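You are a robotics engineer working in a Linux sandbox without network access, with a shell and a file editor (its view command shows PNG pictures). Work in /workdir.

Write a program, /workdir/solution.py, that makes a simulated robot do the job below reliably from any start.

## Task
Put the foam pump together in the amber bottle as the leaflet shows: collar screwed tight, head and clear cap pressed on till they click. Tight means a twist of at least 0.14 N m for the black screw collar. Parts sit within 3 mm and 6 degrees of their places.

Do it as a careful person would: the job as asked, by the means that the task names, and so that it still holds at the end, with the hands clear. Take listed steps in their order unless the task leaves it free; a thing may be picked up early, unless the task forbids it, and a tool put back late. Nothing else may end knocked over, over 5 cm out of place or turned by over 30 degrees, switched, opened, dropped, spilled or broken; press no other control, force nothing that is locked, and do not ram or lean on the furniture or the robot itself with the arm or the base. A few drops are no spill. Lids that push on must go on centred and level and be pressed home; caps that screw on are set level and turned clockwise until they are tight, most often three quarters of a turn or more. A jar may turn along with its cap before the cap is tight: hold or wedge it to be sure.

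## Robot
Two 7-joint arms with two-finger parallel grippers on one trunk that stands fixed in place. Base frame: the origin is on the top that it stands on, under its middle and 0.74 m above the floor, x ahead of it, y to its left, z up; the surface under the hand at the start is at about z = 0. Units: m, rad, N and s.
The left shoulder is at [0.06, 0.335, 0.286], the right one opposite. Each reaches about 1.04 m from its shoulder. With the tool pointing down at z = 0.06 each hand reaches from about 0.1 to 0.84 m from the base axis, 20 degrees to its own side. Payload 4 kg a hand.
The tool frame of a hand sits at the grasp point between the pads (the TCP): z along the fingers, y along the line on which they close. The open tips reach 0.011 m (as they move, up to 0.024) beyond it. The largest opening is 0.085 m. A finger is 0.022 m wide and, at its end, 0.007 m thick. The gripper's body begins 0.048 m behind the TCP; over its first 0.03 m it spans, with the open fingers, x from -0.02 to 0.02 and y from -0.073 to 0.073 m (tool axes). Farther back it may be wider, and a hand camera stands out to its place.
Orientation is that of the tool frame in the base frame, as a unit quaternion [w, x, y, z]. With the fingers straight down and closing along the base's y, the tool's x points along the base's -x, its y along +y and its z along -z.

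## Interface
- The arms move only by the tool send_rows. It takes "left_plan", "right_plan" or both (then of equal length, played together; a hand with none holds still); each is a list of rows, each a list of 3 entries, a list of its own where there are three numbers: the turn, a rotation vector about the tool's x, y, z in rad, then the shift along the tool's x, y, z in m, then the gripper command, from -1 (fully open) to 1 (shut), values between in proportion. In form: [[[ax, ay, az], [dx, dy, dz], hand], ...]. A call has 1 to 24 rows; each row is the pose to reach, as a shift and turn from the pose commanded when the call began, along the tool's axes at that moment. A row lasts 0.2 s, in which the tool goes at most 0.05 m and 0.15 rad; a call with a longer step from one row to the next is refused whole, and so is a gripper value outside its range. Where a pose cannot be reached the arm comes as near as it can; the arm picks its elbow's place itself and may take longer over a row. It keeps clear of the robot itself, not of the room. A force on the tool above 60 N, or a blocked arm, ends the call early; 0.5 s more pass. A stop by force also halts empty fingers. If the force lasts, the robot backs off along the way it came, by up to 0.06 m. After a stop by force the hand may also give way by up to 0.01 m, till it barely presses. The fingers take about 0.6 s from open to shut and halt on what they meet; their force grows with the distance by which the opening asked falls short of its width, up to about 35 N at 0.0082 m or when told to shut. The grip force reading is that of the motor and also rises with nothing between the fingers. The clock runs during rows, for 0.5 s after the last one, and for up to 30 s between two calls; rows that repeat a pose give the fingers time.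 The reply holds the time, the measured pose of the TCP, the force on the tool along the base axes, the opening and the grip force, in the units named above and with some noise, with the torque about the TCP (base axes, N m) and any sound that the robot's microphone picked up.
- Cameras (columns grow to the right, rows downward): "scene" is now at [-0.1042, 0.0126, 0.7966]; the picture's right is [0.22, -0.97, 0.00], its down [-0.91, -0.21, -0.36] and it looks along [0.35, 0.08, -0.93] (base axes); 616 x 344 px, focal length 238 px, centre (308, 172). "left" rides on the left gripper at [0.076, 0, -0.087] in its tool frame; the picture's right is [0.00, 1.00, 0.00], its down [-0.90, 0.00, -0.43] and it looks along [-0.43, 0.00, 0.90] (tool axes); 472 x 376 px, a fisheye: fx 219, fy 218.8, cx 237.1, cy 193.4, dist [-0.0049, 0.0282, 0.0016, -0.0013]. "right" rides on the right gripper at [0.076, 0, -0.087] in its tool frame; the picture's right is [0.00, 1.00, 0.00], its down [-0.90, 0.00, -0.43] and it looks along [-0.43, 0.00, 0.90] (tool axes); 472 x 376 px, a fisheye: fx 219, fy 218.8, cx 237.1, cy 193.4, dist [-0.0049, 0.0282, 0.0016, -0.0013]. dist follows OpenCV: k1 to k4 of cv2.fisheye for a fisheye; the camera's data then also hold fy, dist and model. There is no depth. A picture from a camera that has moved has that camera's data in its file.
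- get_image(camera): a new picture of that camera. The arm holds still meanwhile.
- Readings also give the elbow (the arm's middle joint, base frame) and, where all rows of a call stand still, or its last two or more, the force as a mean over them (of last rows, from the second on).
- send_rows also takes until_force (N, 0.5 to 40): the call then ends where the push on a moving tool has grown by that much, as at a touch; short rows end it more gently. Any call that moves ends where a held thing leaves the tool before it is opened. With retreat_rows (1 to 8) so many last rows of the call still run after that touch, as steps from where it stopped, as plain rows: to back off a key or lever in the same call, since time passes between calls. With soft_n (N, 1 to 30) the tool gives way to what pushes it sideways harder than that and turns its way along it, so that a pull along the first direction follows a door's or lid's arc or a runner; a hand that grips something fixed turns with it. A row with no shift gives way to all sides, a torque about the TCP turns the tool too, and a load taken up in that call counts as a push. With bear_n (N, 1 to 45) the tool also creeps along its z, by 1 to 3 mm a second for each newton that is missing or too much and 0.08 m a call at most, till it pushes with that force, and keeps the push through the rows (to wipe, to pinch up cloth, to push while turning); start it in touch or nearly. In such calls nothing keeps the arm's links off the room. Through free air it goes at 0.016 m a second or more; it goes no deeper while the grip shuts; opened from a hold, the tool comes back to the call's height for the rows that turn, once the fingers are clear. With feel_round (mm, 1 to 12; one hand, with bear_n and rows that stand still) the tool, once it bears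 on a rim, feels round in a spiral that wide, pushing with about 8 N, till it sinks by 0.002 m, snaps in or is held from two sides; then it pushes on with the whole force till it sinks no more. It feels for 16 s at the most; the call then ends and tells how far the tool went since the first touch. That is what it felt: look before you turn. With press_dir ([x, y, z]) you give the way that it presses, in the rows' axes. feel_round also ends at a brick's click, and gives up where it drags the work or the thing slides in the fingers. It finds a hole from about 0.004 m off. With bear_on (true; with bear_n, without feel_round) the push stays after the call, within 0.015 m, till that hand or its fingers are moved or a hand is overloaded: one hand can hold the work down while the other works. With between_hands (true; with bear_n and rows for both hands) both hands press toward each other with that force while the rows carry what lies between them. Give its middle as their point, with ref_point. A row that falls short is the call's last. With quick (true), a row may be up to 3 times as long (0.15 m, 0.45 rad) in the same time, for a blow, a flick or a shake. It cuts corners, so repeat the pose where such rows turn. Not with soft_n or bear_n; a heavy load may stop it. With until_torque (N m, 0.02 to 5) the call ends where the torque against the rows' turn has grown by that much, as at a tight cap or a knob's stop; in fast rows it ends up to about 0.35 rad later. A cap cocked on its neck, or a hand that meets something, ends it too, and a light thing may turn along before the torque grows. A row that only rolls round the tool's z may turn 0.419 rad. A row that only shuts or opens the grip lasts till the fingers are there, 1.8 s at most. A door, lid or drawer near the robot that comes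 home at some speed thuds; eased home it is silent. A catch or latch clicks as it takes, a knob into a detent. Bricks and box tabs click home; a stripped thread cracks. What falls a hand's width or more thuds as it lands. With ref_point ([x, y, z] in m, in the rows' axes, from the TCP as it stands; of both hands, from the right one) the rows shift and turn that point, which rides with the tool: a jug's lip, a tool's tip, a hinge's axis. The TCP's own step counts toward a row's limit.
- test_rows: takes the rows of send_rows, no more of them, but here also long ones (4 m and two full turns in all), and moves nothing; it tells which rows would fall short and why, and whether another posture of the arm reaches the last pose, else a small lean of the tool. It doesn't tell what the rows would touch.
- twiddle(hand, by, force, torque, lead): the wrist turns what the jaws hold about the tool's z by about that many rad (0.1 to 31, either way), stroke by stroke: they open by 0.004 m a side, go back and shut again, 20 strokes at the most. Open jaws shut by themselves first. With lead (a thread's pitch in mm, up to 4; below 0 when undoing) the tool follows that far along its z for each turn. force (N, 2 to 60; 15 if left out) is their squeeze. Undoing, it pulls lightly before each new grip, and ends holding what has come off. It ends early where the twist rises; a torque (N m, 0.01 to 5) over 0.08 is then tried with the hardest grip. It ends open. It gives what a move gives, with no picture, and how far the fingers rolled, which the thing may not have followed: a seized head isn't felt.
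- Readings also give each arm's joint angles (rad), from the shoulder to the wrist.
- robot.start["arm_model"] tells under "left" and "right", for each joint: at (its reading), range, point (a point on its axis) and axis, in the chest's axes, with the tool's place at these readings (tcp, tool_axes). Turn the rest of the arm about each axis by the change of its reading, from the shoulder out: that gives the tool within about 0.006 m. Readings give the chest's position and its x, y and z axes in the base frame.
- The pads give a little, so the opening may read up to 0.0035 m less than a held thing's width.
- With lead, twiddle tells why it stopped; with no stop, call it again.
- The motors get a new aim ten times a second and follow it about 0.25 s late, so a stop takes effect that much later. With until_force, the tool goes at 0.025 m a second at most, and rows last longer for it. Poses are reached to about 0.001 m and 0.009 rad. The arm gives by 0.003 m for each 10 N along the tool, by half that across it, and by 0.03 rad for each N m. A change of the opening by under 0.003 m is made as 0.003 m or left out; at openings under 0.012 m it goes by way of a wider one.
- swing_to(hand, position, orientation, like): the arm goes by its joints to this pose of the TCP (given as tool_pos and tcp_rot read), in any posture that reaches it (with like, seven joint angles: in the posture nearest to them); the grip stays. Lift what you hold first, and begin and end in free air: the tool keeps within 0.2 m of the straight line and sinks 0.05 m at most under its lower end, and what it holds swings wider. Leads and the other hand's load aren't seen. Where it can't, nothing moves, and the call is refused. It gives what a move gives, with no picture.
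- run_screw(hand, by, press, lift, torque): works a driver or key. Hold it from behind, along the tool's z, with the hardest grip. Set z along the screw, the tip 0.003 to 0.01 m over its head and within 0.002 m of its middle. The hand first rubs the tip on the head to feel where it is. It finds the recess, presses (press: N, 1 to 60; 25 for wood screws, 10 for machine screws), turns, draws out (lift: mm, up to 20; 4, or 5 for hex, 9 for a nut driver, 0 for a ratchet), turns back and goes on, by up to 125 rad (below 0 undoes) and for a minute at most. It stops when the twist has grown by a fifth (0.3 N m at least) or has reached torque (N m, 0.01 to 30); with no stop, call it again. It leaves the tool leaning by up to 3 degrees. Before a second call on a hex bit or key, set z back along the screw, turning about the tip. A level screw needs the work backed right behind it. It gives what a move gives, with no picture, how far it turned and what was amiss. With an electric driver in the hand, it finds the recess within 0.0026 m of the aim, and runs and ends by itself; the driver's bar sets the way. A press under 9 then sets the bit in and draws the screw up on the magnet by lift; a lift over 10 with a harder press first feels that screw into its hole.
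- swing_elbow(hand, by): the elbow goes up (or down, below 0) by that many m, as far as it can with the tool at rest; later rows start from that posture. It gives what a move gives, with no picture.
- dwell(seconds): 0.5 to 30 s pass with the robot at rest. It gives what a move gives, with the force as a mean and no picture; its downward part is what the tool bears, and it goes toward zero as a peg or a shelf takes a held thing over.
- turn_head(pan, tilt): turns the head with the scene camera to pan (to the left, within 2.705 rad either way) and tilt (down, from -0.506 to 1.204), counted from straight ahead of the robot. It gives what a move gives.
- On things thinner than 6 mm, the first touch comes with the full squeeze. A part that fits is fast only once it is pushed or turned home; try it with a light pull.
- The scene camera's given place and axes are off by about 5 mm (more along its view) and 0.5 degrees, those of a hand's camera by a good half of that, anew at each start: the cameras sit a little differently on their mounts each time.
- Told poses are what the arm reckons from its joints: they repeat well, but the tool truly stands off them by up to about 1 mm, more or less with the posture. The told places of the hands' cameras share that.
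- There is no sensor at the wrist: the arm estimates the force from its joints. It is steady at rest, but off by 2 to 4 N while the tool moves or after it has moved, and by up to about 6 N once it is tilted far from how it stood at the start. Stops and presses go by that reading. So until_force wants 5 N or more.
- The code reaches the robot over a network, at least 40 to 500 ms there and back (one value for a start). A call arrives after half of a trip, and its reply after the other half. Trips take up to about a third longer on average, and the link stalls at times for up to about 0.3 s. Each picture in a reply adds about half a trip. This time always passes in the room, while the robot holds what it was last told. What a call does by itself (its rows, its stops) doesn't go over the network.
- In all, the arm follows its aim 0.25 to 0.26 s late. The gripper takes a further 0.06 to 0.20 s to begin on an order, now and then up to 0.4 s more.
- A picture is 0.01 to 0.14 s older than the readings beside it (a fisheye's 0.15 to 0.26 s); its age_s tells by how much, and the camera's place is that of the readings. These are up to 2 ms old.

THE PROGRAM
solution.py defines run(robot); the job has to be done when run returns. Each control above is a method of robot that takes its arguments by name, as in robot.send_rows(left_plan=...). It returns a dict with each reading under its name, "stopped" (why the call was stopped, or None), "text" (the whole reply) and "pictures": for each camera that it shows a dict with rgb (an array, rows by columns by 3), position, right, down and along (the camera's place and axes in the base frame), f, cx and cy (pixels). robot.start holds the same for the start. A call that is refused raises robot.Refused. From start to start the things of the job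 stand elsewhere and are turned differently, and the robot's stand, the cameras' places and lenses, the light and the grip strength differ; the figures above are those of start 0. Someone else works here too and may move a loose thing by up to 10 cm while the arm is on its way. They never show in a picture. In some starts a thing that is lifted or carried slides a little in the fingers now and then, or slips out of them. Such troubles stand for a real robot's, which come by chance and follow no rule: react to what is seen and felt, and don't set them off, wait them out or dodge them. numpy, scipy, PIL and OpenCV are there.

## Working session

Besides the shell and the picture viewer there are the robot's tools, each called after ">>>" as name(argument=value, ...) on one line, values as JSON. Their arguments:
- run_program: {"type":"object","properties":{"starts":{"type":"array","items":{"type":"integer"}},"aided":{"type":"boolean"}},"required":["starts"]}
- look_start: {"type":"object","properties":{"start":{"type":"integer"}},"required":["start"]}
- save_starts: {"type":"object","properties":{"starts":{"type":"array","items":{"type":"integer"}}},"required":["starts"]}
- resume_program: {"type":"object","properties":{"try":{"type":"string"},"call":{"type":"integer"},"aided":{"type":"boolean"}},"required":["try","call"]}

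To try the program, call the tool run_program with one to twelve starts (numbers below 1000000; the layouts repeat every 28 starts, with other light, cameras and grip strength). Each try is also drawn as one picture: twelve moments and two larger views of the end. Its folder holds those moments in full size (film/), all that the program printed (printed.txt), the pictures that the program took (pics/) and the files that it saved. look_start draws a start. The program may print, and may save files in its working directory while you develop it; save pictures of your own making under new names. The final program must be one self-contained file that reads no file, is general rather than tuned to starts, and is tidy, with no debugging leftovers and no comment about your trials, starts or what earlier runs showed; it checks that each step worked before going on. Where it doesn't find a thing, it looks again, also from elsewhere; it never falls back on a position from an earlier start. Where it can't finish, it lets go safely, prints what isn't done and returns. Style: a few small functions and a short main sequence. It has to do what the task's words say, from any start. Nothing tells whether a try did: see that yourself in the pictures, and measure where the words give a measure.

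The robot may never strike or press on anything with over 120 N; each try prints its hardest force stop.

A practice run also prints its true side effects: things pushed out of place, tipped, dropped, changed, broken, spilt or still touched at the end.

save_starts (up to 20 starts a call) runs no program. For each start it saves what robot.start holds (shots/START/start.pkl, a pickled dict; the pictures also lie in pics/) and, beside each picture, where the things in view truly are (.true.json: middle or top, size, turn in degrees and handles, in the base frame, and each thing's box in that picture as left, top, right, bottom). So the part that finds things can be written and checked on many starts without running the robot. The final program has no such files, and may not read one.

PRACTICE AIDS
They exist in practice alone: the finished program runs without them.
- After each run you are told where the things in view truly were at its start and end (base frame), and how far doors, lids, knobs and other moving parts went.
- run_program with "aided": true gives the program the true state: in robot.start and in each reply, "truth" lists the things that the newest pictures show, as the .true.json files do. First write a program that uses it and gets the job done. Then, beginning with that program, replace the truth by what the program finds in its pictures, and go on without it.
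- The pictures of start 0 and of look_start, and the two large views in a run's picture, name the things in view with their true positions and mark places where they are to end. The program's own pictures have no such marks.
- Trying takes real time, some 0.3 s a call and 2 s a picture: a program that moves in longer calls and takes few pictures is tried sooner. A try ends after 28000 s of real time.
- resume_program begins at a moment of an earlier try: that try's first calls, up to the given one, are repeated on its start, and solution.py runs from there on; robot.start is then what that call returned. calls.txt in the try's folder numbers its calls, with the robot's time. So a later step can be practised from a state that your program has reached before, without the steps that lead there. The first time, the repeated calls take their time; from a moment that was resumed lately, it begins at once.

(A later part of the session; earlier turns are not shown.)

```bash
cd /workdir; python3 -c "
import json,pickle
for s in range(28):
    d=json.load(open(f'shots/{s}/pics/000_scene.true.json'))
    st=pickle.load(open(f'shots/{s}/start.pkl','rb'))
    print('---',s, st['left_tool_pos'], st['right_tool_pos'], st['head pan, tilt'], st['pictures']['scene']['f'], st['pictures']['scene']['rgb'].shape, st['pictures']['left']['f'],st['pictures']['left']['rgb'].shape, st['chest position'])
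    for t in d['things']:
        print('   %-22s'%t['name'], t['centre'], t['size'], t['yaw'], t['tilt'], t['foot_top_z'])
" | head -330
```

```text
--- 0 [0.434, 0.1508, 0.2933] [0.4881, -0.2392, 0.2998] [0.223, 1.201] 238.3 (344, 616, 3) 219.0 (376, 472, 3) [-0.0001, -0.0, 0.2858]
   amber bottle           [0.168, 0.183, 0.057] [0.056, 0.056, 0.113] -71.0 0 [0.0, 0.113]
   neck seal              [0.112, 0.015, 0.026] [0.04, 0.04, 0.009] -90.0 0 [0.021, 0.03]
   pump barrel            [0.208, -0.236, 0.016] [0.039, 0.039, 0.118] -108.0 76 [-0.021, 0.053]
   pump spring            [0.112, -0.055, 0.035] [0.01, 0.01, 0.052] -90.0 0 [0.009, 0.061]
   teal piston            [0.208, 0.049, 0.035] [0.022, 0.022, 0.052] 17.0 0 [0.009, 0.061]
   yellow gauze insert    [0.112, -0.125, 0.031] [0.009, 0.009, 0.02] -90.0 0 [0.021, 0.041]
   black screw collar     [0.192, -0.055, 0.028] [0.048, 0.048, 0.037] -90.0 0 [0.009, 0.046]
   white pump head        [0.114, -0.261, 0.015] [0.024, 0.031, 0.03] -71.0 180 [0.0, 0.03]
   clear dust cap         [0.192, -0.125, 0.036] [0.047, 0.047, 0.053] -90.0 0 [0.009, 0.062]
   leaflet                [0.405, 0.17, 0.133] [0.42, 0.193, 0.265] -99.0 0 [0.0, 0.265]
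--- 1 [0.3601, 0.1081, 0.364] [0.4239, -0.1792, 0.3146] [-0.101, 1.15] 228.5 (344, 616, 3) 219.0 (376, 472, 3) [-0.0, -0.0, 0.2858]
   amber bottle           [0.172, 0.168, 0.057] [0.056, 0.056, 0.113] -72.0 0 [0.0, 0.113]
   neck seal              [0.112, 0.015, 0.026] [0.04, 0.04, 0.009] -90.0 0 [0.021, 0.03]
   pump barrel            [0.158, -0.274, 0.012] [0.039, 0.039, 0.118] 54.0 81 [-0.024, 0.048]
   pump spring            [0.112, -0.055, 0.035] [0.01, 0.01, 0.052] -90.0 0 [0.009, 0.061]
   teal piston            [0.201, 0.041, 0.035] [0.022, 0.022, 0.052] -84.0 0 [0.009, 0.061]
   yellow gauze insert    [0.112, -0.125, 0.031] [0.009, 0.009, 0.02] -90.0 0 [0.021, 0.041]
   black screw collar     [0.192, -0.055, 0.028] [0.048, 0.048, 0.037] -90.0 0 [0.009, 0.046]
   white pump head        [0.122, -0.169, 0.02] [0.024, 0.031, 0.03] -103.0 90 [0.002, 0.037]
   clear dust cap         [0.192, -0.125, 0.036] [0.047, 0.047, 0.053] -90.0 0 [0.009, 0.062]
   leaflet                [0.445, 0.272, 0.133] [0.42, 0.193, 0.265] -98.0 0 [0.0, 0.265]
   pump drying board      [0.152, -0.09, 0.047] [0.28, 0.15, 0.093] -90.0 0 [0.0, 0.093]
--- 2 [0.4462, 0.1104, 0.2824] [0.4077, -0.2127, 0.3832] [0.236, 1.168] 255.5 (344, 616, 3) 219.0 (376, 472, 3) [-0.0001, -0.0003, 0.2859]
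   amber bottle           [0.141, 0.162, 0.057] [0.056, 0.056, 0.113] -89.0 0 [0.0, 0.113]
   neck seal              [0.111, 0.019, 0.026] [0.04, 0.04, 0.009] -91.0 0 [0.021, 0.03]
   pump barrel            [0.216, -0.225, 0.017] [0.039, 0.039, 0.118] -55.0 87 [-0.005, 0.04]
   pump spring            [0.109, -0.051, 0.035] [0.01, 0.01, 0.052] -91.0 0 [0.009, 0.061]
   teal piston            [0.1, -0.085, 0.035] [0.022, 0.022, 0.052] 138.0 0 [0.009, 0.061]
   yellow gauze insert    [0.108, -0.121, 0.031] [0.009, 0.009, 0.02] -91.0 0 [0.021, 0.041]
   black screw collar     [0.215, 0.054, 0.024] [0.048, 0.048, 0.037] 57.0 16 [-0.001, 0.049]
   white pump head        [0.099, -0.246, 0.011] [0.024, 0.031, 0.03] -85.0 90 [-0.007, 0.028]
   clear dust cap         [0.239, -0.132, 0.032] [0.047, 0.047, 0.053] 93.0 16 [0.0, 0.065]
   leaflet                [0.423, 0.276, 0.133] [0.42, 0.193, 0.265] -82.0 0 [0.0, 0.265]
--- 3 [0.4199, 0.1873, 0.2754] [0.4288, -0.1662, 0.2799] [-0.632, 1.176] 217.3 (344, 616, 3) 219.0 (376, 472, 3) [0.0001, 0.0001, 0.2859]
   amber bottle           [0.179, 0.137, 0.057] [0.056, 0.056, 0.113] -74.0 0 [0.0, 0.113]
   neck seal              [0.102, 0.019, 0.026] [0.04, 0.04, 0.009] -90.0 0 [0.021, 0.03]
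   pump barrel            [0.204, -0.224, 0.017] [0.039, 0.039, 0.118] 84.0 87 [-0.005, 0.04]
   pump spring            [0.101, -0.051, 0.035] [0.01, 0.01, 0.052] -90.0 0 [0.009, 0.061]
   teal piston            [0.175, 0.049, 0.035] [0.022, 0.022, 0.052] -122.0 0 [0.009, 0.061]
   yellow gauze insert    [0.101, -0.121, 0.031] [0.009, 0.009, 0.02] -90.0 0 [0.021, 0.041]
   black screw collar     [0.181, -0.051, 0.028] [0.048, 0.048, 0.037] -90.0 0 [0.009, 0.046]
   white pump head        [0.098, -0.249, 0.015] [0.024, 0.031, 0.03] -86.0 180 [0.0, 0.03]
   clear dust cap         [0.181, -0.121, 0.036] [0.047, 0.047, 0.053] -90.0 0 [0.009, 0.062]
   leaflet                [0.417, 0.212, 0.133] [0.42, 0.193, 0.265] -71.0 0 [0.0, 0.265]
   pump drying board      [0.141, -0.086, 0.047] [0.28, 0.15, 0.093] -90.0 0 [0.0, 0.093]
--- 4 [0.3642, 0.258, 0.2444] [0.4615, -0.4909, 0.3644] [-0.482, 1.025] 218.4 (344, 616, 3) 219.0 (376, 472, 3) [-0.0, 0.0, 0.2857]
   amber bottle           [0.176, -0.236, 0.057] [0.056, 0.056, 0.113] -37.0 0 [0.0, 0.113]
   neck seal              [0.196, -0.348, 0.026] [0.04, 0.04, 0.009] -44.0 0 [0.021, 0.03]
   pump barrel            [0.472, -0.42, 0.012] [0.039, 0.039, 0.118] -11.0 81 [-0.023, 0.046]
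   pump spring            [0.247, -0.396, 0.035] [0.01, 0.01, 0.052] -44.0 0 [0.009, 0.061]
   teal piston            [0.342, -0.469, 0.035] [0.022, 0.022, 0.052] -26.0 0 [0.009, 0.061]
   yellow gauze insert    [0.297, -0.444, 0.031] [0.009, 0.009, 0.02] -44.0 0 [0.021, 0.041]
   black screw collar     [0.302, -0.338, 0.028] [0.048, 0.048, 0.037] -44.0 0 [0.009, 0.046]
   white pump head        [0.385, -0.558, 0.015] [0.024, 0.031, 0.03] -38.0 180 [0.0, 0.03]
   clear dust cap         [0.353, -0.386, 0.036] [0.047, 0.047, 0.053] -44.0 0 [0.009, 0.062]
   leaflet                [0.205, 0.073, 0.133] [0.42, 0.193, 0.265] -40.0 0 [0.0, 0.265]
   pump drying board      [0.3, -0.391, 0.047] [0.28, 0.15, 0.093] -44.0 0 [0.0, 0.093]
--- 5 [0.3635, 0.2574, 0.2439] [0.3974, -0.5838, 0.3101] [-0.789, 0.902] 215.9 (344, 616, 3) 219.0 (376, 472, 3) [-0.0002, -0.0, 0.2859]
   amber bottle           [0.166, -0.217, 0.057] [0.056, 0.056, 0.113] -41.0 0 [0.0, 0.113]
   neck seal              [0.193, -0.337, 0.026] [0.04, 0.04, 0.009] -49.0 0 [0.021, 0.03]
   pump barrel            [0.391, -0.444, 0.072] [0.039, 0.039, 0.118] -49.0 0 [0.013, 0.131]
   pump spring            [0.239, -0.39, 0.035] [0.01, 0.01, 0.052] -49.0 0 [0.009, 0.061]
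   teal piston            [0.211, -0.232, 0.009] [0.022, 0.022, 0.052] 21.0 96 [-0.006, 0.025]
   yellow gauze insert    [0.284, -0.443, 0.031] [0.009, 0.009, 0.02] -49.0 0 [0.021, 0.041]
   black screw collar     [0.329, -0.306, 0.025] [0.048, 0.048, 0.037] 82.0 20 [-0.003, 0.054]
   white pump head        [0.258, -0.421, 0.02] [0.024, 0.031, 0.03] -122.0 90 [0.002, 0.037]
   clear dust cap         [0.345, -0.391, 0.036] [0.047, 0.047, 0.053] -49.0 0 [0.009, 0.062]
   leaflet                [0.299, 0.044, 0.133] [0.42, 0.193, 0.265] -49.0 0 [0.0, 0.265]
   pump drying board      [0.292, -0.391, 0.047] [0.28, 0.15, 0.093] -49.0 0 [0.0, 0.093]
--- 6 [0.4226, 0.1817, 0.371] [0.4179, -0.1923, 0.3656] [-0.044, 1.251] 226.3 (344, 616, 3) 219.0 (376, 472, 3) [-0.0, 0.0, 0.2858]
   amber bottle           [0.179, 0.177, 0.057] [0.056, 0.056, 0.113] -114.0 0 [0.0, 0.113]
   neck seal              [0.096, 0.006, 0.026] [0.04, 0.04, 0.009] -85.0 0 [0.021, 0.03]
   pump barrel            [0.152, -0.205, 0.019] [0.039, 0.039, 0.118] -10.0 83 [-0.012, 0.05]
   pump spring            [0.103, -0.064, 0.035] [0.01, 0.01, 0.052] -85.0 0 [0.009, 0.061]
   teal piston            [0.208, 0.032, 0.035] [0.022, 0.022, 0.052] 75.0 0 [0.009, 0.061]
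   yellow gauze insert    [0.109, -0.133, 0.031] [0.009, 0.009, 0.02] -85.0 0 [0.021, 0.041]
   black screw collar     [0.183, -0.056, 0.028] [0.048, 0.048, 0.037] -85.0 0 [0.009, 0.046]
   white pump head        [0.028, -0.206, 0.011] [0.024, 0.031, 0.03] 15.0 90 [-0.007, 0.028]
   clear dust cap         [0.189, -0.126, 0.036] [0.047, 0.047, 0.053] -85.0 0 [0.009, 0.062]
   leaflet                [0.436, 0.196, 0.133] [0.42, 0.193, 0.265] -76.0 0 [0.0, 0.265]
--- 7 [0.4438, 0.1196, 0.3375] [0.4025, -0.2235, 0.3618] [-0.243, 1.201] 257.6 (344, 616, 3) 219.0 (376, 472, 3) [0.0, -0.0002, 0.2858]
   amber bottle           [0.193, 0.109, 0.057] [0.056, 0.056, 0.113] -86.0 0 [0.0, 0.113]
   neck seal              [0.112, 0.015, 0.026] [0.04, 0.04, 0.009] -90.0 0 [0.021, 0.03]
   pump barrel            [0.158, -0.206, 0.018] [0.039, 0.039, 0.118] 166.0 78 [-0.018, 0.053]
   pump spring            [0.112, -0.055, 0.035] [0.01, 0.01, 0.052] -90.0 0 [0.009, 0.061]
   teal piston            [0.192, 0.015, 0.035] [0.022, 0.022, 0.052] -90.0 0 [0.009, 0.061]
   yellow gauze insert    [0.112, -0.125, 0.031] [0.009, 0.009, 0.02] -90.0 0 [0.021, 0.041]
   black screw collar     [0.192, -0.055, 0.028] [0.048, 0.048, 0.037] -90.0 0 [0.009, 0.046]
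   white pump head        [0.029, -0.195, 0.011] [0.024, 0.031, 0.03] 61.0 90 [-0.007, 0.028]
   clear dust cap         [0.242, -0.17, 0.032] [0.047, 0.047, 0.053] 26.0 17 [-0.002, 0.067]
   leaflet                [0.405, 0.285, 0.133] [0.42, 0.193, 0.265] -97.0 0 [0.0, 0.265]
   pump drying board      [0.152, -0.09, 0.047] [0.28, 0.15, 0.093] -90.0 0 [0.0, 0.093]
--- 8 [0.4424, 0.1239, 0.2793] [0.4665, -0.2798, 0.3363] [0.286, 1.201] 258.1 (344, 616, 3) 219.0 (376, 472, 3) [-0.0001, -0.0001, 0.2858]
   amber bottle           [0.158, 0.183, 0.057] [0.056, 0.056, 0.113] -85.0 0 [0.0, 0.113]
   neck seal              [0.098, 0.008, 0.026] [0.04, 0.04, 0.009] -89.0 0 [0.021, 0.03]
   pump barrel            [0.227, -0.263, 0.012] [0.039, 0.039, 0.118] -61.0 81 [-0.02, 0.044]
   pump spring            [0.099, -0.062, 0.035] [0.01, 0.01, 0.052] -89.0 0 [0.009, 0.061]
   teal piston            [0.195, 0.099, 0.009] [0.022, 0.022, 0.052] 27.0 96 [-0.006, 0.025]
   yellow gauze insert    [0.1, -0.132, 0.031] [0.009, 0.009, 0.02] -89.0 0 [0.021, 0.041]
   black screw collar     [0.101, -0.206, 0.028] [0.048, 0.048, 0.037] -119.0 0 [0.009, 0.046]
   white pump head        [0.064, -0.138, 0.02] [0.024, 0.031, 0.03] 105.0 90 [0.002, 0.037]
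   clear dust cap         [0.18, -0.131, 0.036] [0.047, 0.047, 0.053] -89.0 0 [0.009, 0.062]
   leaflet                [0.388, 0.314, 0.133] [0.42, 0.193, 0.265] -108.0 0 [0.0, 0.265]
--- 9 [0.3636, 0.2576, 0.244] [0.3748, -0.5666, 0.36] [-1.121, 1.201] 240.8 (344, 616, 3) 219.0 (376, 472, 3) [0.0002, 0.0, 0.2857]
   amber bottle           [0.159, -0.229, 0.057] [0.056, 0.056, 0.113] -50.0 0 [0.0, 0.113]
   neck seal              [0.205, -0.357, 0.026] [0.04, 0.04, 0.009] -39.0 0 [0.021, 0.03]
   pump barrel            [0.489, -0.403, 0.012] [0.039, 0.039, 0.118] -145.0 81 [-0.017, 0.041]
   pump spring            [0.259, -0.401, 0.035] [0.01, 0.01, 0.052] -39.0 0 [0.009, 0.061]
   teal piston            [0.245, -0.309, 0.035] [0.022, 0.022, 0.052] -60.0 0 [0.009, 0.061]
   black screw collar     [0.31, -0.339, 0.028] [0.048, 0.048, 0.037] -39.0 0 [0.009, 0.046]
   white pump head        [0.359, -0.511, 0.02] [0.024, 0.031, 0.03] 125.0 90 [0.002, 0.037]
   clear dust cap         [0.364, -0.383, 0.036] [0.047, 0.047, 0.053] -39.0 0 [0.009, 0.062]
   leaflet                [0.319, -0.018, 0.133] [0.42, 0.193, 0.265] -43.0 0 [0.0, 0.265]
   pump drying board      [0.312, -0.392, 0.047] [0.28, 0.15, 0.093] -39.0 0 [0.0, 0.093]
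--- 10 [0.3639, 0.2575, 0.2445] [0.3729, -0.4886, 0.3339] [-1.182, 1.145] 225.0 (344, 616, 3) 219.0 (376, 472, 3) [0.0001, -0.0002, 0.2858]
   amber bottle           [0.121, -0.206, 0.057] [0.056, 0.056, 0.113] -51.0 0 [0.0, 0.113]
   neck seal              [0.183, -0.351, 0.026] [0.04, 0.04, 0.009] -47.0 0 [0.021, 0.03]
   pump barrel            [0.385, -0.45, 0.072] [0.039, 0.039, 0.118] -47.0 0 [0.013, 0.131]
   pump spring            [0.231, -0.402, 0.035] [0.01, 0.01, 0.052] -47.0 0 [0.009, 0.061]
   teal piston            [0.241, -0.327, 0.035] [0.022, 0.022, 0.052] -39.0 0 [0.009, 0.061]
   black screw collar     [0.29, -0.348, 0.028] [0.048, 0.048, 0.037] -47.0 0 [0.009, 0.046]
   white pump head        [0.38, -0.539, 0.015] [0.024, 0.031, 0.03] -23.0 180 [0.0, 0.03]
   clear dust cap         [0.337, -0.399, 0.036] [0.047, 0.047, 0.053] -47.0 0 [0.009, 0.062]
   leaflet                [0.312, -0.025, 0.133] [0.42, 0.193, 0.265] -39.0 0 [0.0, 0.265]
   pump drying board      [0.284, -0.4, 0.047] [0.28, 0.15, 0.093] -47.0 0 [0.0, 0.093]
--- 11 [0.3761, -0.0121, 0.2996] [0.413, -0.6372, 0.3175] [-1.199, 1.182] 206.2 (344, 616, 3) 219.0 (376, 472, 3) [-0.0, -0.0, 0.2859]
   amber bottle           [0.162, -0.202, 0.057] [0.056, 0.056, 0.113] -76.0 0 [0.0, 0.113]
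   neck seal              [0.19, -0.364, 0.026] [0.04, 0.04, 0.009] -43.0 0 [0.021, 0.03]
   pump barrel            [0.327, -0.534, 0.017] [0.039, 0.039, 0.118] 6.0 87 [-0.005, 0.04]
   pump spring            [0.241, -0.412, 0.035] [0.01, 0.01, 0.052] -43.0 0 [0.009, 0.061]
   teal piston            [0.172, -0.31, 0.026] [0.022, 0.022, 0.052] 45.0 0 [0.0, 0.052]
   yellow gauze insert    [0.292, -0.46, 0.031] [0.009, 0.009, 0.02] -43.0 0 [0.021, 0.041]
   black screw collar     [0.296, -0.354, 0.028] [0.048, 0.048, 0.037] -43.0 0 [0.009, 0.046]
   white pump head        [0.367, -0.503, 0.02] [0.024, 0.031, 0.03] -112.0 90 [0.002, 0.037]
   clear dust cap         [0.347, -0.402, 0.036] [0.047, 0.047, 0.053] -43.0 0 [0.009, 0.062]
   leaflet                [0.308, 0.025, 0.133] [0.42, 0.193, 0.265] -25.0 0 [0.0, 0.265]
   pump drying board      [0.294, -0.407, 0.047] [0.28, 0.15, 0.093] -43.0 0 [0.0, 0.093]
--- 12 [0.3639, 0.2577, 0.2442] [0.398, -0.4844, 0.3248] [-0.508, 1.042] 249.0 (344, 616, 3) 219.0 (376, 472, 3) [0.0001, 0.0, 0.2859]
   amber bottle           [0.166, -0.204, 0.057] [0.056, 0.056, 0.113] -27.0 0 [0.0, 0.113]
   neck seal              [0.19, -0.35, 0.026] [0.04, 0.04, 0.009] -40.0 0 [0.021, 0.03]
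   pump barrel            [0.403, -0.422, 0.072] [0.039, 0.039, 0.118] -40.0 0 [0.013, 0.131]
   pump spring            [0.244, -0.395, 0.035] [0.01, 0.01, 0.052] -40.0 0 [0.009, 0.061]
   teal piston            [0.268, -0.266, 0.035] [0.022, 0.022, 0.052] -13.0 0 [0.009, 0.061]
   black screw collar     [0.295, -0.333, 0.028] [0.048, 0.048, 0.037] -40.0 0 [0.009, 0.046]
   white pump head        [0.437, -0.551, 0.011] [0.024, 0.031, 0.03] -16.0 90 [-0.007, 0.028]
   clear dust cap         [0.349, -0.378, 0.036] [0.047, 0.047, 0.053] -40.0 0 [0.009, 0.062]
   leaflet                [0.267, 0.049, 0.133] [0.42, 0.193, 0.265] -32.0 0 [0.0, 0.265]
   pump drying board      [0.297, -0.386, 0.047] [0.28, 0.15, 0.093] -40.0 0 [0.0, 0.093]
--- 13 [0.4306, 0.1601, 0.3471] [0.4267, -0.171, 0.2795] [-0.086, 1.222] 267.3 (344, 616, 3) 219.0 (376, 472, 3) [-0.0, 0.0, 0.2858]
   amber bottle           [0.185, 0.135, 0.057] [0.056, 0.056, 0.113] -69.0 0 [0.0, 0.113]
   neck seal              [0.112, 0.015, 0.026] [0.04, 0.04, 0.009] -90.0 0 [0.021, 0.03]
   pump barrel            [0.161, -0.243, 0.016] [0.039, 0.039, 0.118] -153.0 76 [-0.021, 0.053]
   pump spring            [0.112, -0.055, 0.035] [0.01, 0.01, 0.052] -90.0 0 [0.009, 0.061]
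   teal piston            [0.219, 0.042, 0.035] [0.022, 0.022, 0.052] -179.0 0 [0.009, 0.061]
   yellow gauze insert    [0.112, -0.125, 0.031] [0.009, 0.009, 0.02] -90.0 0 [0.021, 0.041]
< truncated lines 157-168 >
...41]
   black screw collar     [0.192, -0.055, 0.028] [0.048, 0.048, 0.037] -90.0 0 [0.009, 0.046]
   white pump head        [0.058, -0.148, 0.013] [0.024, 0.031, 0.03] -129.0 90 [-0.002, 0.028]
   clear dust cap         [0.192, -0.125, 0.036] [0.047, 0.047, 0.053] -90.0 0 [0.009, 0.062]
   leaflet                [0.418, 0.293, 0.133] [0.42, 0.193, 0.265] -104.0 0 [0.0, 0.265]
--- 15 [0.3639, 0.2578, 0.2441] [0.3937, -0.61, 0.3013] [-0.674, 1.012] 218.4 (344, 616, 3) 219.0 (376, 472, 3) [0.0, -0.0001, 0.2858]
   amber bottle           [0.163, -0.221, 0.057] [0.056, 0.056, 0.113] -42.0 0 [0.0, 0.113]
   neck seal              [0.202, -0.335, 0.026] [0.04, 0.04, 0.009] -48.0 0 [0.021, 0.03]
   pump barrel            [0.424, -0.419, 0.017] [0.039, 0.039, 0.118] -171.0 87 [-0.013, 0.048]
   pump spring            [0.248, -0.388, 0.035] [0.01, 0.01, 0.052] -48.0 0 [0.009, 0.061]
   teal piston            [0.281, -0.266, 0.035] [0.022, 0.022, 0.052] -84.0 0 [0.009, 0.061]
   yellow gauze insert    [0.295, -0.44, 0.031] [0.009, 0.009, 0.02] -48.0 0 [0.021, 0.041]
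   black screw collar     [0.308, -0.334, 0.028] [0.048, 0.048, 0.037] -48.0 0 [0.009, 0.046]
   white pump head        [0.346, -0.461, 0.02] [0.024, 0.031, 0.03] 77.0 90 [0.002, 0.037]
   clear dust cap         [0.355, -0.387, 0.036] [0.047, 0.047, 0.053] -48.0 0 [0.009, 0.062]
   leaflet                [0.333, -0.001, 0.133] [0.42, 0.193, 0.265] -38.0 0 [0.0, 0.265]
   pump drying board      [0.301, -0.387, 0.047] [0.28, 0.15, 0.093] -48.0 0 [0.0, 0.093]
--- 16 [0.3688, 0.0778, 0.357] [0.3674, -0.277, 0.3835] [-0.072, 1.155] 280.2 (344, 616, 3) 219.0 (376, 472, 3) [0.0001, -0.0001, 0.2857]
   amber bottle           [0.154, 0.119, 0.057] [0.056, 0.056, 0.113] -113.0 0 [0.0, 0.113]
   neck seal              [0.112, 0.015, 0.026] [0.04, 0.04, 0.009] -90.0 0 [0.021, 0.03]
   pump barrel            [0.209, -0.22, 0.017] [0.039, 0.039, 0.118] 89.0 87 [-0.005, 0.04]
   pump spring            [0.112, -0.055, 0.035] [0.01, 0.01, 0.052] -90.0 0 [0.009, 0.061]
   teal piston            [0.172, -0.003, 0.035] [0.022, 0.022, 0.052] -2.0 0 [0.009, 0.061]
   yellow gauze insert    [0.112, -0.125, 0.031] [0.009, 0.009, 0.02] -90.0 0 [0.021, 0.041]
   black screw collar     [0.156, -0.063, 0.028] [0.048, 0.048, 0.037] -5.0 0 [0.009, 0.046]
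   white pump head        [0.217, -0.045, 0.021] [0.024, 0.031, 0.03] -159.0 90 [0.008, 0.034]
   clear dust cap         [0.244, -0.133, 0.032] [0.047, 0.047, 0.053] 8.0 15 [-0.001, 0.065]
   leaflet                [0.443, 0.29, 0.133] [0.42, 0.193, 0.265] -87.0 0 [0.0, 0.265]
   pump drying board      [0.152, -0.09, 0.047] [0.28, 0.15, 0.093] -90.0 0 [0.0, 0.093]
--- 17 [0.4173, 0.193, 0.2968] [0.4421, -0.1283, 0.2898] [0.393, 1.176] 258.2 (344, 616, 3) 219.0 (376, 472, 3) [0.0, 0.0, 0.2857]
   amber bottle           [0.156, 0.174, 0.057] [0.056, 0.056, 0.113] -57.0 0 [0.0, 0.113]
   neck seal              [0.112, 0.015, 0.026] [0.04, 0.04, 0.009] -90.0 0 [0.021, 0.03]
   pump barrel            [0.135, -0.195, 0.02] [0.039, 0.039, 0.118] -132.0 81 [-0.013, 0.053]
   pump spring            [0.112, -0.055, 0.035] [0.01, 0.01, 0.052] -90.0 0 [0.009, 0.061]
   teal piston            [0.269, 0.07, 0.009] [0.022, 0.022, 0.052] -32.0 96 [-0.006, 0.025]
   yellow gauze insert    [0.112, -0.125, 0.031] [0.009, 0.009, 0.02] -90.0 0 [0.021, 0.041]
   black screw collar     [0.247, -0.045, 0.023] [0.048, 0.048, 0.037] -86.0 13 [0.0, 0.047]
   white pump head        [0.063, -0.243, 0.011] [0.024, 0.031, 0.03] -151.0 88 [-0.005, 0.027]
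   clear dust cap         [0.192, -0.125, 0.036] [0.047, 0.047, 0.053] -90.0 0 [0.009, 0.062]
   leaflet                [0.448, 0.166, 0.133] [0.42, 0.193, 0.265] -79.0 0 [0.0, 0.265]
   pump drying board      [0.152, -0.09, 0.047] [0.28, 0.15, 0.093] -90.0 0 [0.0, 0.093]
--- 18 [0.4159, 0.1958, 0.3349] [0.4341, -0.152, 0.292] [-0.161, 1.19] 213.8 (344, 616, 3) 219.0 (376, 472, 3) [0.0002, 0.0002, 0.2858]
   amber bottle           [0.195, 0.173, 0.057] [0.056, 0.056, 0.113] -65.0 0 [0.0, 0.113]
   neck seal              [0.112, 0.015, 0.026] [0.04, 0.04, 0.009] -90.0 0 [0.021, 0.03]
   pump barrel            [0.221, -0.224, 0.017] [0.039, 0.039, 0.118] 132.0 87 [-0.005, 0.04]
   pump spring            [0.112, -0.055, 0.035] [0.01, 0.01, 0.052] -90.0 0 [0.009, 0.061]
   teal piston            [0.188, 0.101, 0.01] [0.022, 0.022, 0.052] 7.0 96 [-0.008, 0.028]
   yellow gauze insert    [0.112, -0.125, 0.031] [0.009, 0.009, 0.02] -90.0 0 [0.021, 0.041]
   black screw collar     [0.212, -0.02, 0.028] [0.048, 0.048, 0.037] -114.0 0 [0.009, 0.046]
   white pump head        [0.085, -0.227, 0.019] [0.024, 0.031, 0.03] -76.0 90 [-0.001, 0.038]
   clear dust cap         [0.192, -0.125, 0.036] [0.047, 0.047, 0.053] -90.0 0 [0.009, 0.062]
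   leaflet                [0.446, 0.271, 0.133] [0.42, 0.193, 0.265] -84.0 0 [0.0, 0.265]
   pump drying board      [0.152, -0.09, 0.047] [0.28, 0.15, 0.093] -90.0 0 [0.0, 0.093]
--- 19 [0.4197, 0.1867, 0.3525] [0.4048, -0.2194, 0.3786] [-0.489, 1.201] 212.4 (344, 616, 3) 219.0 (376, 472, 3) [0.0, -0.0001, 0.2857]
   amber bottle           [0.197, 0.152, 0.057] [0.056, 0.056, 0.113] -123.0 0 [0.0, 0.113]
   neck seal              [0.112, 0.015, 0.026] [0.04, 0.04, 0.009] -90.0 0 [0.021, 0.03]
   pump barrel            [0.192, -0.195, 0.072] [0.039, 0.039, 0.118] -90.0 0 [0.013, 0.131]
   pump spring            [0.112, -0.055, 0.035] [0.01, 0.01, 0.052] -90.0 0 [0.009, 0.061]
   teal piston            [0.22, 0.098, 0.009] [0.022, 0.022, 0.052] -4.0 96 [-0.006, 0.025]
   yellow gauze insert    [0.112, -0.125, 0.031] [0.009, 0.009, 0.02] -90.0 0 [0.021, 0.041]
   black screw collar     [0.192, -0.055, 0.028] [0.048, 0.048, 0.037] -90.0 0 [0.009, 0.046]
   white pump head        [0.057, -0.156, 0.011] [0.024, 0.031, 0.03] -177.0 88 [-0.005, 0.027]
   clear dust cap         [0.192, -0.125, 0.036] [0.047, 0.047, 0.053] -90.0 0 [0.009, 0.062]
   leaflet                [0.435, 0.272, 0.133] [0.42, 0.193, 0.265] -89.0 0 [0.0, 0.265]
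--- 20 [0.4274, 0.1698, 0.3571] [0.43, -0.1631, 0.3673] [0.131, 1.201] 241.6 (344, 616, 3) 219.0 (376, 472, 3) [-0.0, -0.0, 0.2855]
   amber bottle           [0.185, 0.177, 0.057] [0.056, 0.056, 0.113] -110.0 0 [0.0, 0.113]
   neck seal              [0.101, 0.006, 0.026] [0.04, 0.04, 0.009] -87.0 0 [0.021, 0.03]
   pump barrel            [0.243, -0.241, 0.012] [0.039, 0.039, 0.118] -79.0 81 [-0.025, 0.048]
   pump spring            [0.105, -0.064, 0.035] [0.01, 0.01, 0.052] -87.0 0 [0.009, 0.061]
   teal piston            [0.174, 0.028, 0.035] [0.022, 0.022, 0.052] 9.0 0 [0.009, 0.061]
   yellow gauze insert    [0.108, -0.134, 0.031] [0.009, 0.009, 0.02] -87.0 0 [0.021, 0.041]
   black screw collar     [0.184, -0.061, 0.028] [0.048, 0.048, 0.037] -87.0 0 [0.009, 0.046]
   white pump head        [0.082, -0.193, 0.02] [0.024, 0.031, 0.03] 84.0 90 [0.002, 0.037]
   clear dust cap         [0.188, -0.131, 0.036] [0.047, 0.047, 0.053] -87.0 0 [0.009, 0.062]
   leaflet                [0.427, 0.315, 0.133] [0.42, 0.193, 0.265] -109.0 0 [0.0, 0.265]
--- 21 [0.3683, 0.0773, 0.3463] [0.4155, -0.1969, 0.3186] [-0.201, 1.164] 255.5 (344, 616, 3) 219.0 (376, 472, 3) [-0.0, 0.0001, 0.2858]
   amber bottle           [0.193, 0.108, 0.057] [0.056, 0.056, 0.113] -96.0 0 [0.0, 0.113]
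   neck seal              [0.112, 0.015, 0.026] [0.04, 0.04, 0.009] -90.0 0 [0.021, 0.03]
   pump barrel            [0.223, -0.202, 0.018] [0.039, 0.039, 0.118] -38.0 80 [-0.016, 0.051]
   pump spring            [0.112, -0.055, 0.035] [0.01, 0.01, 0.052] -90.0 0 [0.009, 0.061]
   teal piston            [0.281, 0.056, 0.009] [0.022, 0.022, 0.052] 99.0 96 [-0.006, 0.025]
   yellow gauze insert    [0.112, -0.125, 0.031] [0.009, 0.009, 0.02] -90.0 0 [0.021, 0.041]
   black screw collar     [0.192, -0.055, 0.028] [0.048, 0.048, 0.037] -90.0 0 [0.009, 0.046]
   white pump head        [0.059, -0.254, 0.011] [0.024, 0.031, 0.03] -145.0 90 [-0.007, 0.028]
   clear dust cap         [0.192, -0.125, 0.036] [0.047, 0.047, 0.053] -90.0 0 [0.009, 0.062]
   leaflet                [0.418, 0.309, 0.133] [0.42, 0.193, 0.265] -87.0 0 [0.0, 0.265]
   pump drying board      [0.152, -0.09, 0.047] [0.28, 0.15, 0.093] -90.0 0 [0.0, 0.093]
--- 22 [0.4531, 0.0771, 0.385] [0.3979, -0.2311, 0.3703] [-0.136, 1.206] 252.5 (344, 616, 3) 219.0 (376, 472, 3) [0.0, 0.0, 0.2858]
   amber bottle           [0.148, 0.12, 0.057] [0.056, 0.056, 0.113] -111.0 0 [0.0, 0.113]
   neck seal              [0.112, 0.015, 0.026] [0.04, 0.04, 0.009] -90.0 0 [0.021, 0.03]
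   pump barrel            [0.252, -0.194, 0.012] [0.039, 0.039, 0.118] 162.0 81 [-0.025, 0.048]
   pump spring            [0.112, -0.055, 0.035] [0.01, 0.01, 0.052] -90.0 0 [0.009, 0.061]
   teal piston            [0.17, 0.019, 0.035] [0.022, 0.022, 0.052] -137.0 0 [0.009, 0.061]
   yellow gauze insert    [0.112, -0.125, 0.031] [0.009, 0.009, 0.02] -90.0 0 [0.021, 0.041]
   black screw collar     [0.246, -0.037, 0.023] [0.048, 0.048, 0.037] -82.0 13 [-0.001, 0.048]
   white pump head        [0.129, -0.208, 0.021] [0.024, 0.031, 0.03] -94.0 90 [0.008, 0.035]
   clear dust cap         [0.061, -0.156, 0.032] [0.047, 0.047, 0.053] -99.0 16 [-0.001, 0.065]
   leaflet                [0.422, 0.184, 0.133] [0.42, 0.193, 0.265] -95.0 0 [0.0, 0.265]
--- 23 [0.4423, 0.1269, 0.302] [0.4222, -0.182, 0.3422] [0.22, 1.201] 218.2 (344, 616, 3) 219.0 (376, 472, 3) [-0.0001, -0.0003, 0.2858]
   amber bottle           [0.204, 0.173, 0.057] [0.056, 0.056, 0.113] -79.0 0 [0.0, 0.113]
   neck seal              [0.112, 0.015, 0.026] [0.04, 0.04, 0.009] -90.0 0 [0.021, 0.03]
   pump barrel            [0.192, -0.195, 0.072] [0.039, 0.039, 0.118] -90.0 0 [0.013, 0.131]
   pump spring            [0.112, -0.055, 0.035] [0.01, 0.01, 0.052] -90.0 0 [0.009, 0.061]
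   teal piston            [0.022, -0.134, 0.009] [0.022, 0.022, 0.052] 91.0 96 [-0.006, 0.025]
   yellow gauze insert    [0.112, -0.125, 0.031] [0.009, 0.009, 0.02] -90.0 0 [0.021, 0.041]
   black screw collar     [0.189, 0.0, 0.028] [0.048, 0.048, 0.037] -33.0 0 [0.009, 0.046]
   white pump head        [0.134, -0.159, 0.02] [0.024, 0.031, 0.03] 74.0 90 [0.002, 0.037]
   clear dust cap         [0.192, -0.125, 0.036] [0.047, 0.047, 0.053] -90.0 0 [0.009, 0.062]
   leaflet                [0.408, 0.181, 0.133] [0.42, 0.193, 0.265] -93.0 0 [0.0, 0.265]
   pump drying board      [0.152, -0.09, 0.047] [0.28, 0.15, 0.093] -90.0 0 [0.0, 0.093]
--- 24 [0.4418, 0.1262, 0.3086] [0.4199, -0.1882, 0.3376] [-0.265, 1.201] 210.5 (344, 616, 3) 219.0 (376, 472, 3) [0.0001, 0.0, 0.286]
   amber bottle           [0.199, 0.166, 0.057] [0.056, 0.056, 0.113] -102.0 0 [0.0, 0.113]
   neck seal              [0.112, 0.015, 0.026] [0.04, 0.04, 0.009] -90.0 0 [0.021, 0.03]
   pump barrel            [0.192, -0.195, 0.072] [0.039, 0.039, 0.118] -90.0 0 [0.013, 0.131]
   pump spring            [0.112, -0.055, 0.035] [0.01, 0.01, 0.052] -90.0 0 [0.009, 0.061]
   teal piston            [0.172, 0.005, 0.035] [0.022, 0.022, 0.052] -25.0 0 [0.009, 0.061]
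   yellow gauze insert    [0.112, -0.125, 0.031] [0.009, 0.009, 0.02] -90.0 0 [0.021, 0.041]
   black screw collar     [0.192, -0.055, 0.028] [0.048, 0.048, 0.037] -90.0 0 [0.009, 0.046]
   white pump head        [0.032, -0.241, 0.011] [0.024, 0.031, 0.03] -141.0 90 [-0.007, 0.028]
   clear dust cap         [0.192, -0.125, 0.036] [0.047, 0.047, 0.053] -90.0 0 [0.009, 0.062]
   leaflet                [0.414, 0.129, 0.133] [0.42, 0.193, 0.265] -81.0 0 [0.0, 0.265]
   pump drying board      [0.152, -0.09, 0.047] [0.28, 0.15, 0.093] -90.0 0 [0.0, 0.093]
--- 25 [0.4238, 0.1784, 0.3182] [0.4346, -0.1499, 0.2973] [-0.284, 1.201] 223.1 (344, 616, 3) 219.0 (376, 472, 3) [-0.0, 0.0001, 0.2859]
   amber bottle           [0.159, 0.174, 0.057] [0.056, 0.056, 0.113] -82.0 0 [0.0, 0.113]
   neck seal              [0.112, 0.015, 0.026] [0.04, 0.04, 0.009] -90.0 0 [0.021, 0.03]
   pump barrel            [0.111, -0.175, 0.019] [0.039, 0.039, 0.118] 127.0 80 [-0.015, 0.053]
   pump spring            [0.112, -0.055, 0.035] [0.01, 0.01, 0.052] -90.0 0 [0.009, 0.061]
   teal piston            [0.226, 0.008, 0.035] [0.022, 0.022, 0.052] -109.0 0 [0.009, 0.061]
   yellow gauze insert    [0.112, -0.125, 0.031] [0.009, 0.009, 0.02] -90.0 0 [0.021, 0.041]
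   black screw collar     [0.192, -0.055, 0.028] [0.048, 0.048, 0.037] -90.0 0 [0.009, 0.046]
   white pump head        [0.178, 0.075, 0.011] [0.024, 0.031, 0.03] 4.0 88 [-0.005, 0.027]
   clear dust cap         [0.192, -0.125, 0.036] [0.047, 0.047, 0.053] -90.0 0 [0.009, 0.062]
   leaflet                [0.418, 0.169, 0.133] [0.42, 0.193, 0.265] -81.0 0 [0.0, 0.265]
   pump drying board      [0.152, -0.09, 0.047] [0.28, 0.15, 0.093] -90.0 0 [0.0, 0.093]
--- 26 [0.4274, 0.1692, 0.3671] [0.392, -0.2409, 0.3689] [-0.485, 1.201] 269.1 (344, 616, 3) 219.0 (376, 472, 3) [0.0001, -0.0, 0.2859]
   amber bottle           [0.186, 0.135, 0.057] [0.056, 0.056, 0.113] -92.0 0 [0.0, 0.113]
   neck seal              [0.112, 0.015, 0.026] [0.04, 0.04, 0.009] -90.0 0 [0.021, 0.03]
   pump barrel            [0.231, -0.189, 0.016] [0.039, 0.039, 0.118] -19.0 77 [-0.02, 0.053]
   pump spring            [0.112, -0.055, 0.035] [0.01, 0.01, 0.052] -90.0 0 [0.009, 0.061]
   teal piston            [0.201, 0.037, 0.035] [0.022, 0.022, 0.052] 171.0 0 [0.009, 0.061]
   yellow gauze insert    [0.112, -0.125, 0.031] [0.009, 0.009, 0.02] -90.0 0 [0.021, 0.041]
   black screw collar     [0.192, -0.055, 0.028] [0.048, 0.048, 0.037] -90.0 0 [0.009, 0.046]
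   white pump head        [0.096, -0.223, 0.02] [0.024, 0.031, 0.03] -176.0 90 [0.002, 0.037]
   clear dust cap         [0.192, -0.125, 0.036] [0.047, 0.047, 0.053] -90.0 0 [0.009, 0.062]
   leaflet                [0.41, 0.287, 0.133] [0.42, 0.193, 0.265] -104.0 0 [0.0, 0.265]
--- 27 [0.4204, 0.1852, 0.3536] [0.429, -0.1683, 0.2895] [0.176, 1.168] 247.8 (344, 616, 3) 219.0 (376, 472, 3) [0.0001, -0.0, 0.2857]
   amber bottle           [0.165, 0.143, 0.057] [0.056, 0.056, 0.113] -73.0 0 [0.0, 0.113]
   neck seal              [0.112, 0.015, 0.026] [0.04, 0.04, 0.009] -90.0 0 [0.021, 0.03]
   pump barrel            [0.192, -0.195, 0.072] [0.039, 0.039, 0.118] -90.0 0 [0.013, 0.131]
   pump spring            [0.112, -0.055, 0.035] [0.01, 0.01, 0.052] -90.0 0 [0.009, 0.061]
   teal piston            [0.252, 0.091, 0.009] [0.022, 0.022, 0.052] 173.0 96 [-0.006, 0.025]
   yellow gauze insert    [0.112, -0.125, 0.031] [0.009, 0.009, 0.02] -90.0 0 [0.021, 0.041]
   black screw collar     [0.192, -0.055, 0.028] [0.048, 0.048, 0.037] -90.0 0 [0.009, 0.046]
   white pump head        [0.106, -0.225, 0.02] [0.024, 0.031, 0.03] 128.0 90 [0.002, 0.037]
   clear dust cap         [0.192, -0.125, 0.036] [0.047, 0.047, 0.053] -90.0 0 [0.009, 0.062]
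   leaflet                [0.415, 0.183, 0.133] [0.42, 0.193, 0.265] -86.0 0 [0.0, 0.265]
   pump drying board      [0.152, -0.09, 0.047] [0.28, 0.15, 0.093] -90.0 0 [0.0, 0.093]
```

>>> look_start(start=5)

```text
t: 0.0
left_tool_pos: [0.3635, 0.2574, 0.2439]
left_tcp_rot: [-0.001, 0.001, 1.0, 0.001]
left_contact_force: [0.1, 0.0, 0.1]
left_wrist_torque: [0.01, -0.01, 0.0]
left_grip_width: 0.085
left_grasp_force: 0.0
left_joint angles: [-1.798, -0.471, -1.536, 1.96, -0.497, 1.243, -2.7]
left_elbow: [0.0932, 0.1361, 0.6581]
right_tool_pos: [0.3974, -0.5838, 0.3101]
right_tcp_rot: [0.0, 0.0, 1.0, 0.0]
right_contact_force: [-0.1, 0.0, -0.1]
right_wrist_torque: [-0.01, -0.01, 0.0]
right_grip_width: 0.085
right_grasp_force: 0.1
right_joint angles: [-0.401, 0.281, 0.333, 1.527, -0.093, 1.349, -2.398]
right_elbow: [0.1669, -0.3819, 0.6902]
chest position: [-0.0002, -0.0, 0.2859]
chest axes: [[1.0, 0.0, 0.0], [0.0, 1.0, 0.0], [0.0, 0.0, 1.0]]
head pan, tilt: [-0.789, 0.902]
pictures: runs/003_start5/pics/000_scene.png, runs/003_start5/pics/000_right.png, runs/003_start5/pics/000_left.png
```

```bash
cd /workdir; python3 -c "
import cv2,numpy as np
ims=[cv2.imread(f'shots/{s}/pics/000_scene.png') for s in range(28)]
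for k in range(3):
    sub=ims[k*9:(k+1)*9]
    cv2.imwrite(f'pics/m{k}.png',np.vstack([np.hstack(sub[i*3:(i+1)*3]) for i in range(3)]))
"
```

```text
(no output)
```

View /workdir/pics/m0.png

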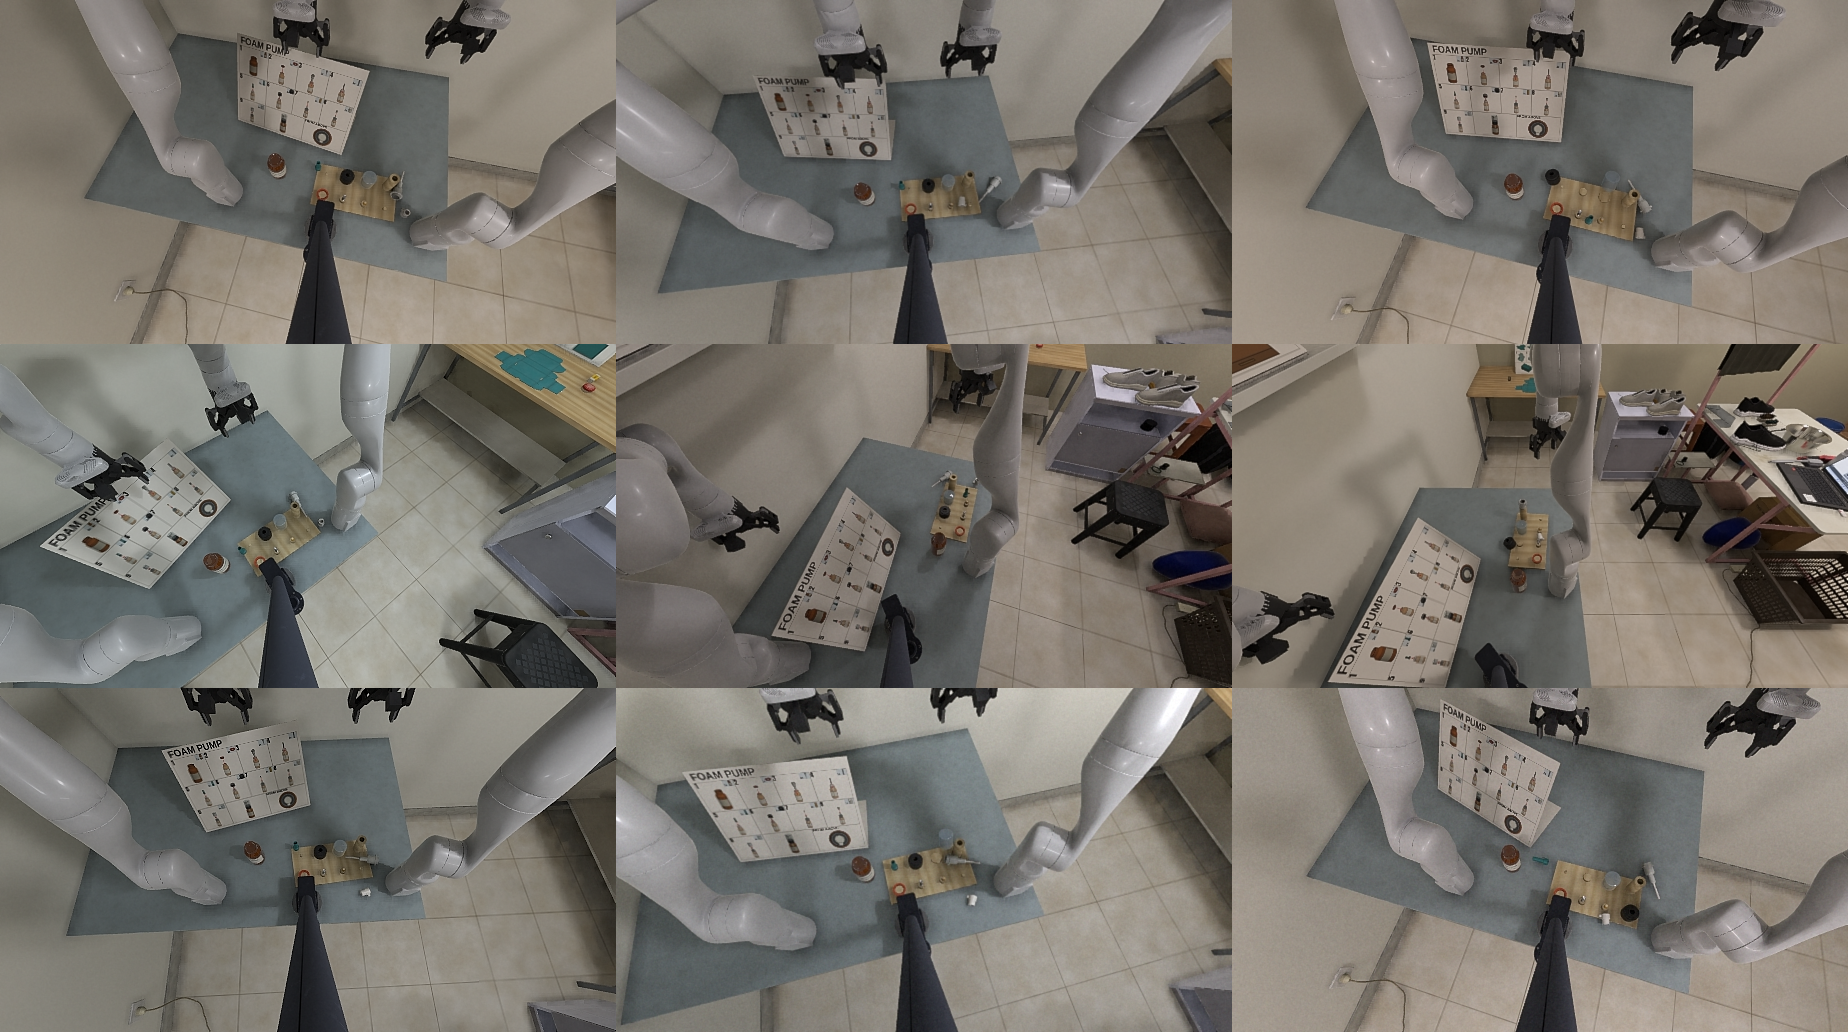

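View /workdir/runs/003_start5/pics/000_scene.png

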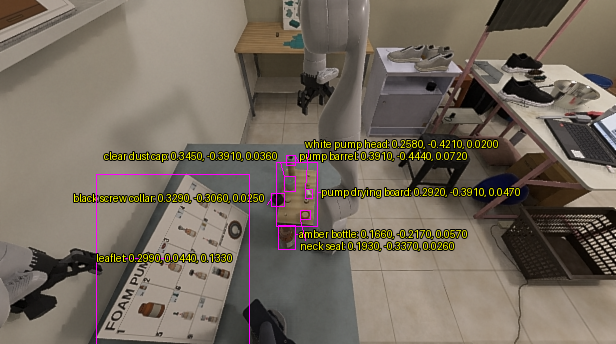

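```bash
mkdir -p /workdir/dev; cd /workdir; cat > dev/base0.py <<'EOF'
import numpy as np, cv2, json, pickle
from scipy.spatial.transform import Rotation as Rot

def quat_R(q):
    return Rot.from_quat([q[1], q[2], q[3], q[0]]).as_matrix()
def R_quat(R):
    x, y, z, w = Rot.from_matrix(R).as_quat()
    return [w, x, y, z]
def rotv(v): return Rot.from_rotvec(v).as_matrix()
def unit(v):
    v = np.asarray(v, float); return v / np.linalg.norm(v)
DOWN = np.diag([-1., 1, -1])
def down(yaw=0., pitch=0.):
    # yaw: direction in which camera looks; pitch: fingers lean forward
    return rotv([0, 0, yaw]) @ rotv([0, -pitch, 0]) @ DOWN

class Arm:
    def __init__(s, robot, side):
        s.r = robot; s.side = side; s.grip = -1.
        s.take(robot.start, True)
    def take(s, rep, reset=False):
        s.rep = rep
        s.p = np.array(rep[s.side + '_tool_pos']); s.R = quat_R(rep[s.side + '_tcp_rot'])
        s.F = np.array(rep[s.side + '_contact_force']); s.T = np.array(rep[s.side + '_wrist_torque'])
        s.w = rep[s.side + '_grip_width']; s.q = np.array(rep[s.side + '_joint angles'])
        if reset: s.cp, s.cR = s.p.copy(), s.R.copy()
    def rows(s, poses, grip):
        return [[Rot.from_matrix(s.cR.T @ R).as_rotvec().tolist(), (s.cR.T @ (p - s.cp)).tolist(), float(grip)] for p, R in poses]
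    def move(s, p=None, R=None, grip=None, step=0.045, astep=0.14, hold=0, verbose=True, **kw):
        p = s.cp if p is None else np.asarray(p, float); R = s.cR if R is None else R
        if grip is not None: s.grip = grip
        rv = Rot.from_matrix(s.cR.T @ R).as_rotvec()
        n = max(1, int(np.ceil(max(np.linalg.norm(p - s.cp) / step, np.linalg.norm(rv) / astep))))
        poses = [(s.cp + (p - s.cp) * k / n, s.cR @ rotv(rv * k / n)) for k in range(1, n + 1)] + [(p, R)] * hold
        for i in range(0, len(poses), 24):
            ch = poses[i:i + 24]
            rep = s.r.send_rows(**{s.side + '_plan': s.rows(ch, s.grip)}, **kw)
            s.cp, s.cR = ch[-1][0].copy(), ch[-1][1].copy()
            s.take(rep, rep['stopped'] is not None)
            if verbose: print(s.side, 'move', np.round(p, 4), '->', s.p, 'F', s.F, 'T', s.T, 'w', s.w, 'q', s.q, 't', rep['t'], rep['stopped'], list(rep.get('pictures', {}) or {}))
            if rep['stopped']: break
        return rep
    def pic(s):
        return s.r.get_image(camera=s.side)['pictures'][s.side]
EOF
cat dev/base0.py > solution.py; cat >> solution.py <<'EOF'

def run(robot):
    L = Arm(robot, 'left'); Rr = Arm(robot, 'right')
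    print([m for m in dir(robot) if not m.startswith('_')])
    yaw = np.radians(-9)
    c = np.array([0.405, 0.17, 0.133])
    ex = np.array([np.cos(yaw), np.sin(yaw), 0]); ey = np.array([-np.sin(yaw), np.cos(yaw), 0])
    nrm = -0.83 * ex + np.array([0, 0, 0.55]); up = 0.55 * ex + np.array([0, 0, 0.83])
    R = down(yaw, 0.5)
    rep = L.move([0.33, 0.17, 0.33], R)
    print(rep['text']); print(rep.keys())
    def at(u, v, d):
        cam = c + u * ey + v * up + d * nrm
        L.move(cam - R @ np.array([0.076, 0, -0.087]), R, hold=1)
        L.pic()
    at(0, 0, 0.25)
    for v in (0.07, 0, -0.06):
        for u in (0.15, 0.05, -0.05, -0.15):
            at(u, v, 0.16 if v >= 0 else 0.17)
    L.move([0.33, 0.25, 0.33], down())
    Rr.move([0.25, -0.1, 0.2], down(0), hold=1); Rr.pic()
    Rr.move([0.25, -0.22, 0.15], down(0), hold=1); Rr.pic()
    Rr.move([0.2, -0.22, 0.15], down(0, -0.44), hold=1); Rr.pic()
    Rr.move([0.2, -0.1, 0.15], down(0, -0.44), hold=1); Rr.pic()
    Rr.move([0.2, 0.0, 0.15], down(0, -0.44), hold=1); Rr.pic()
EOF
```

```text
(no output)
```

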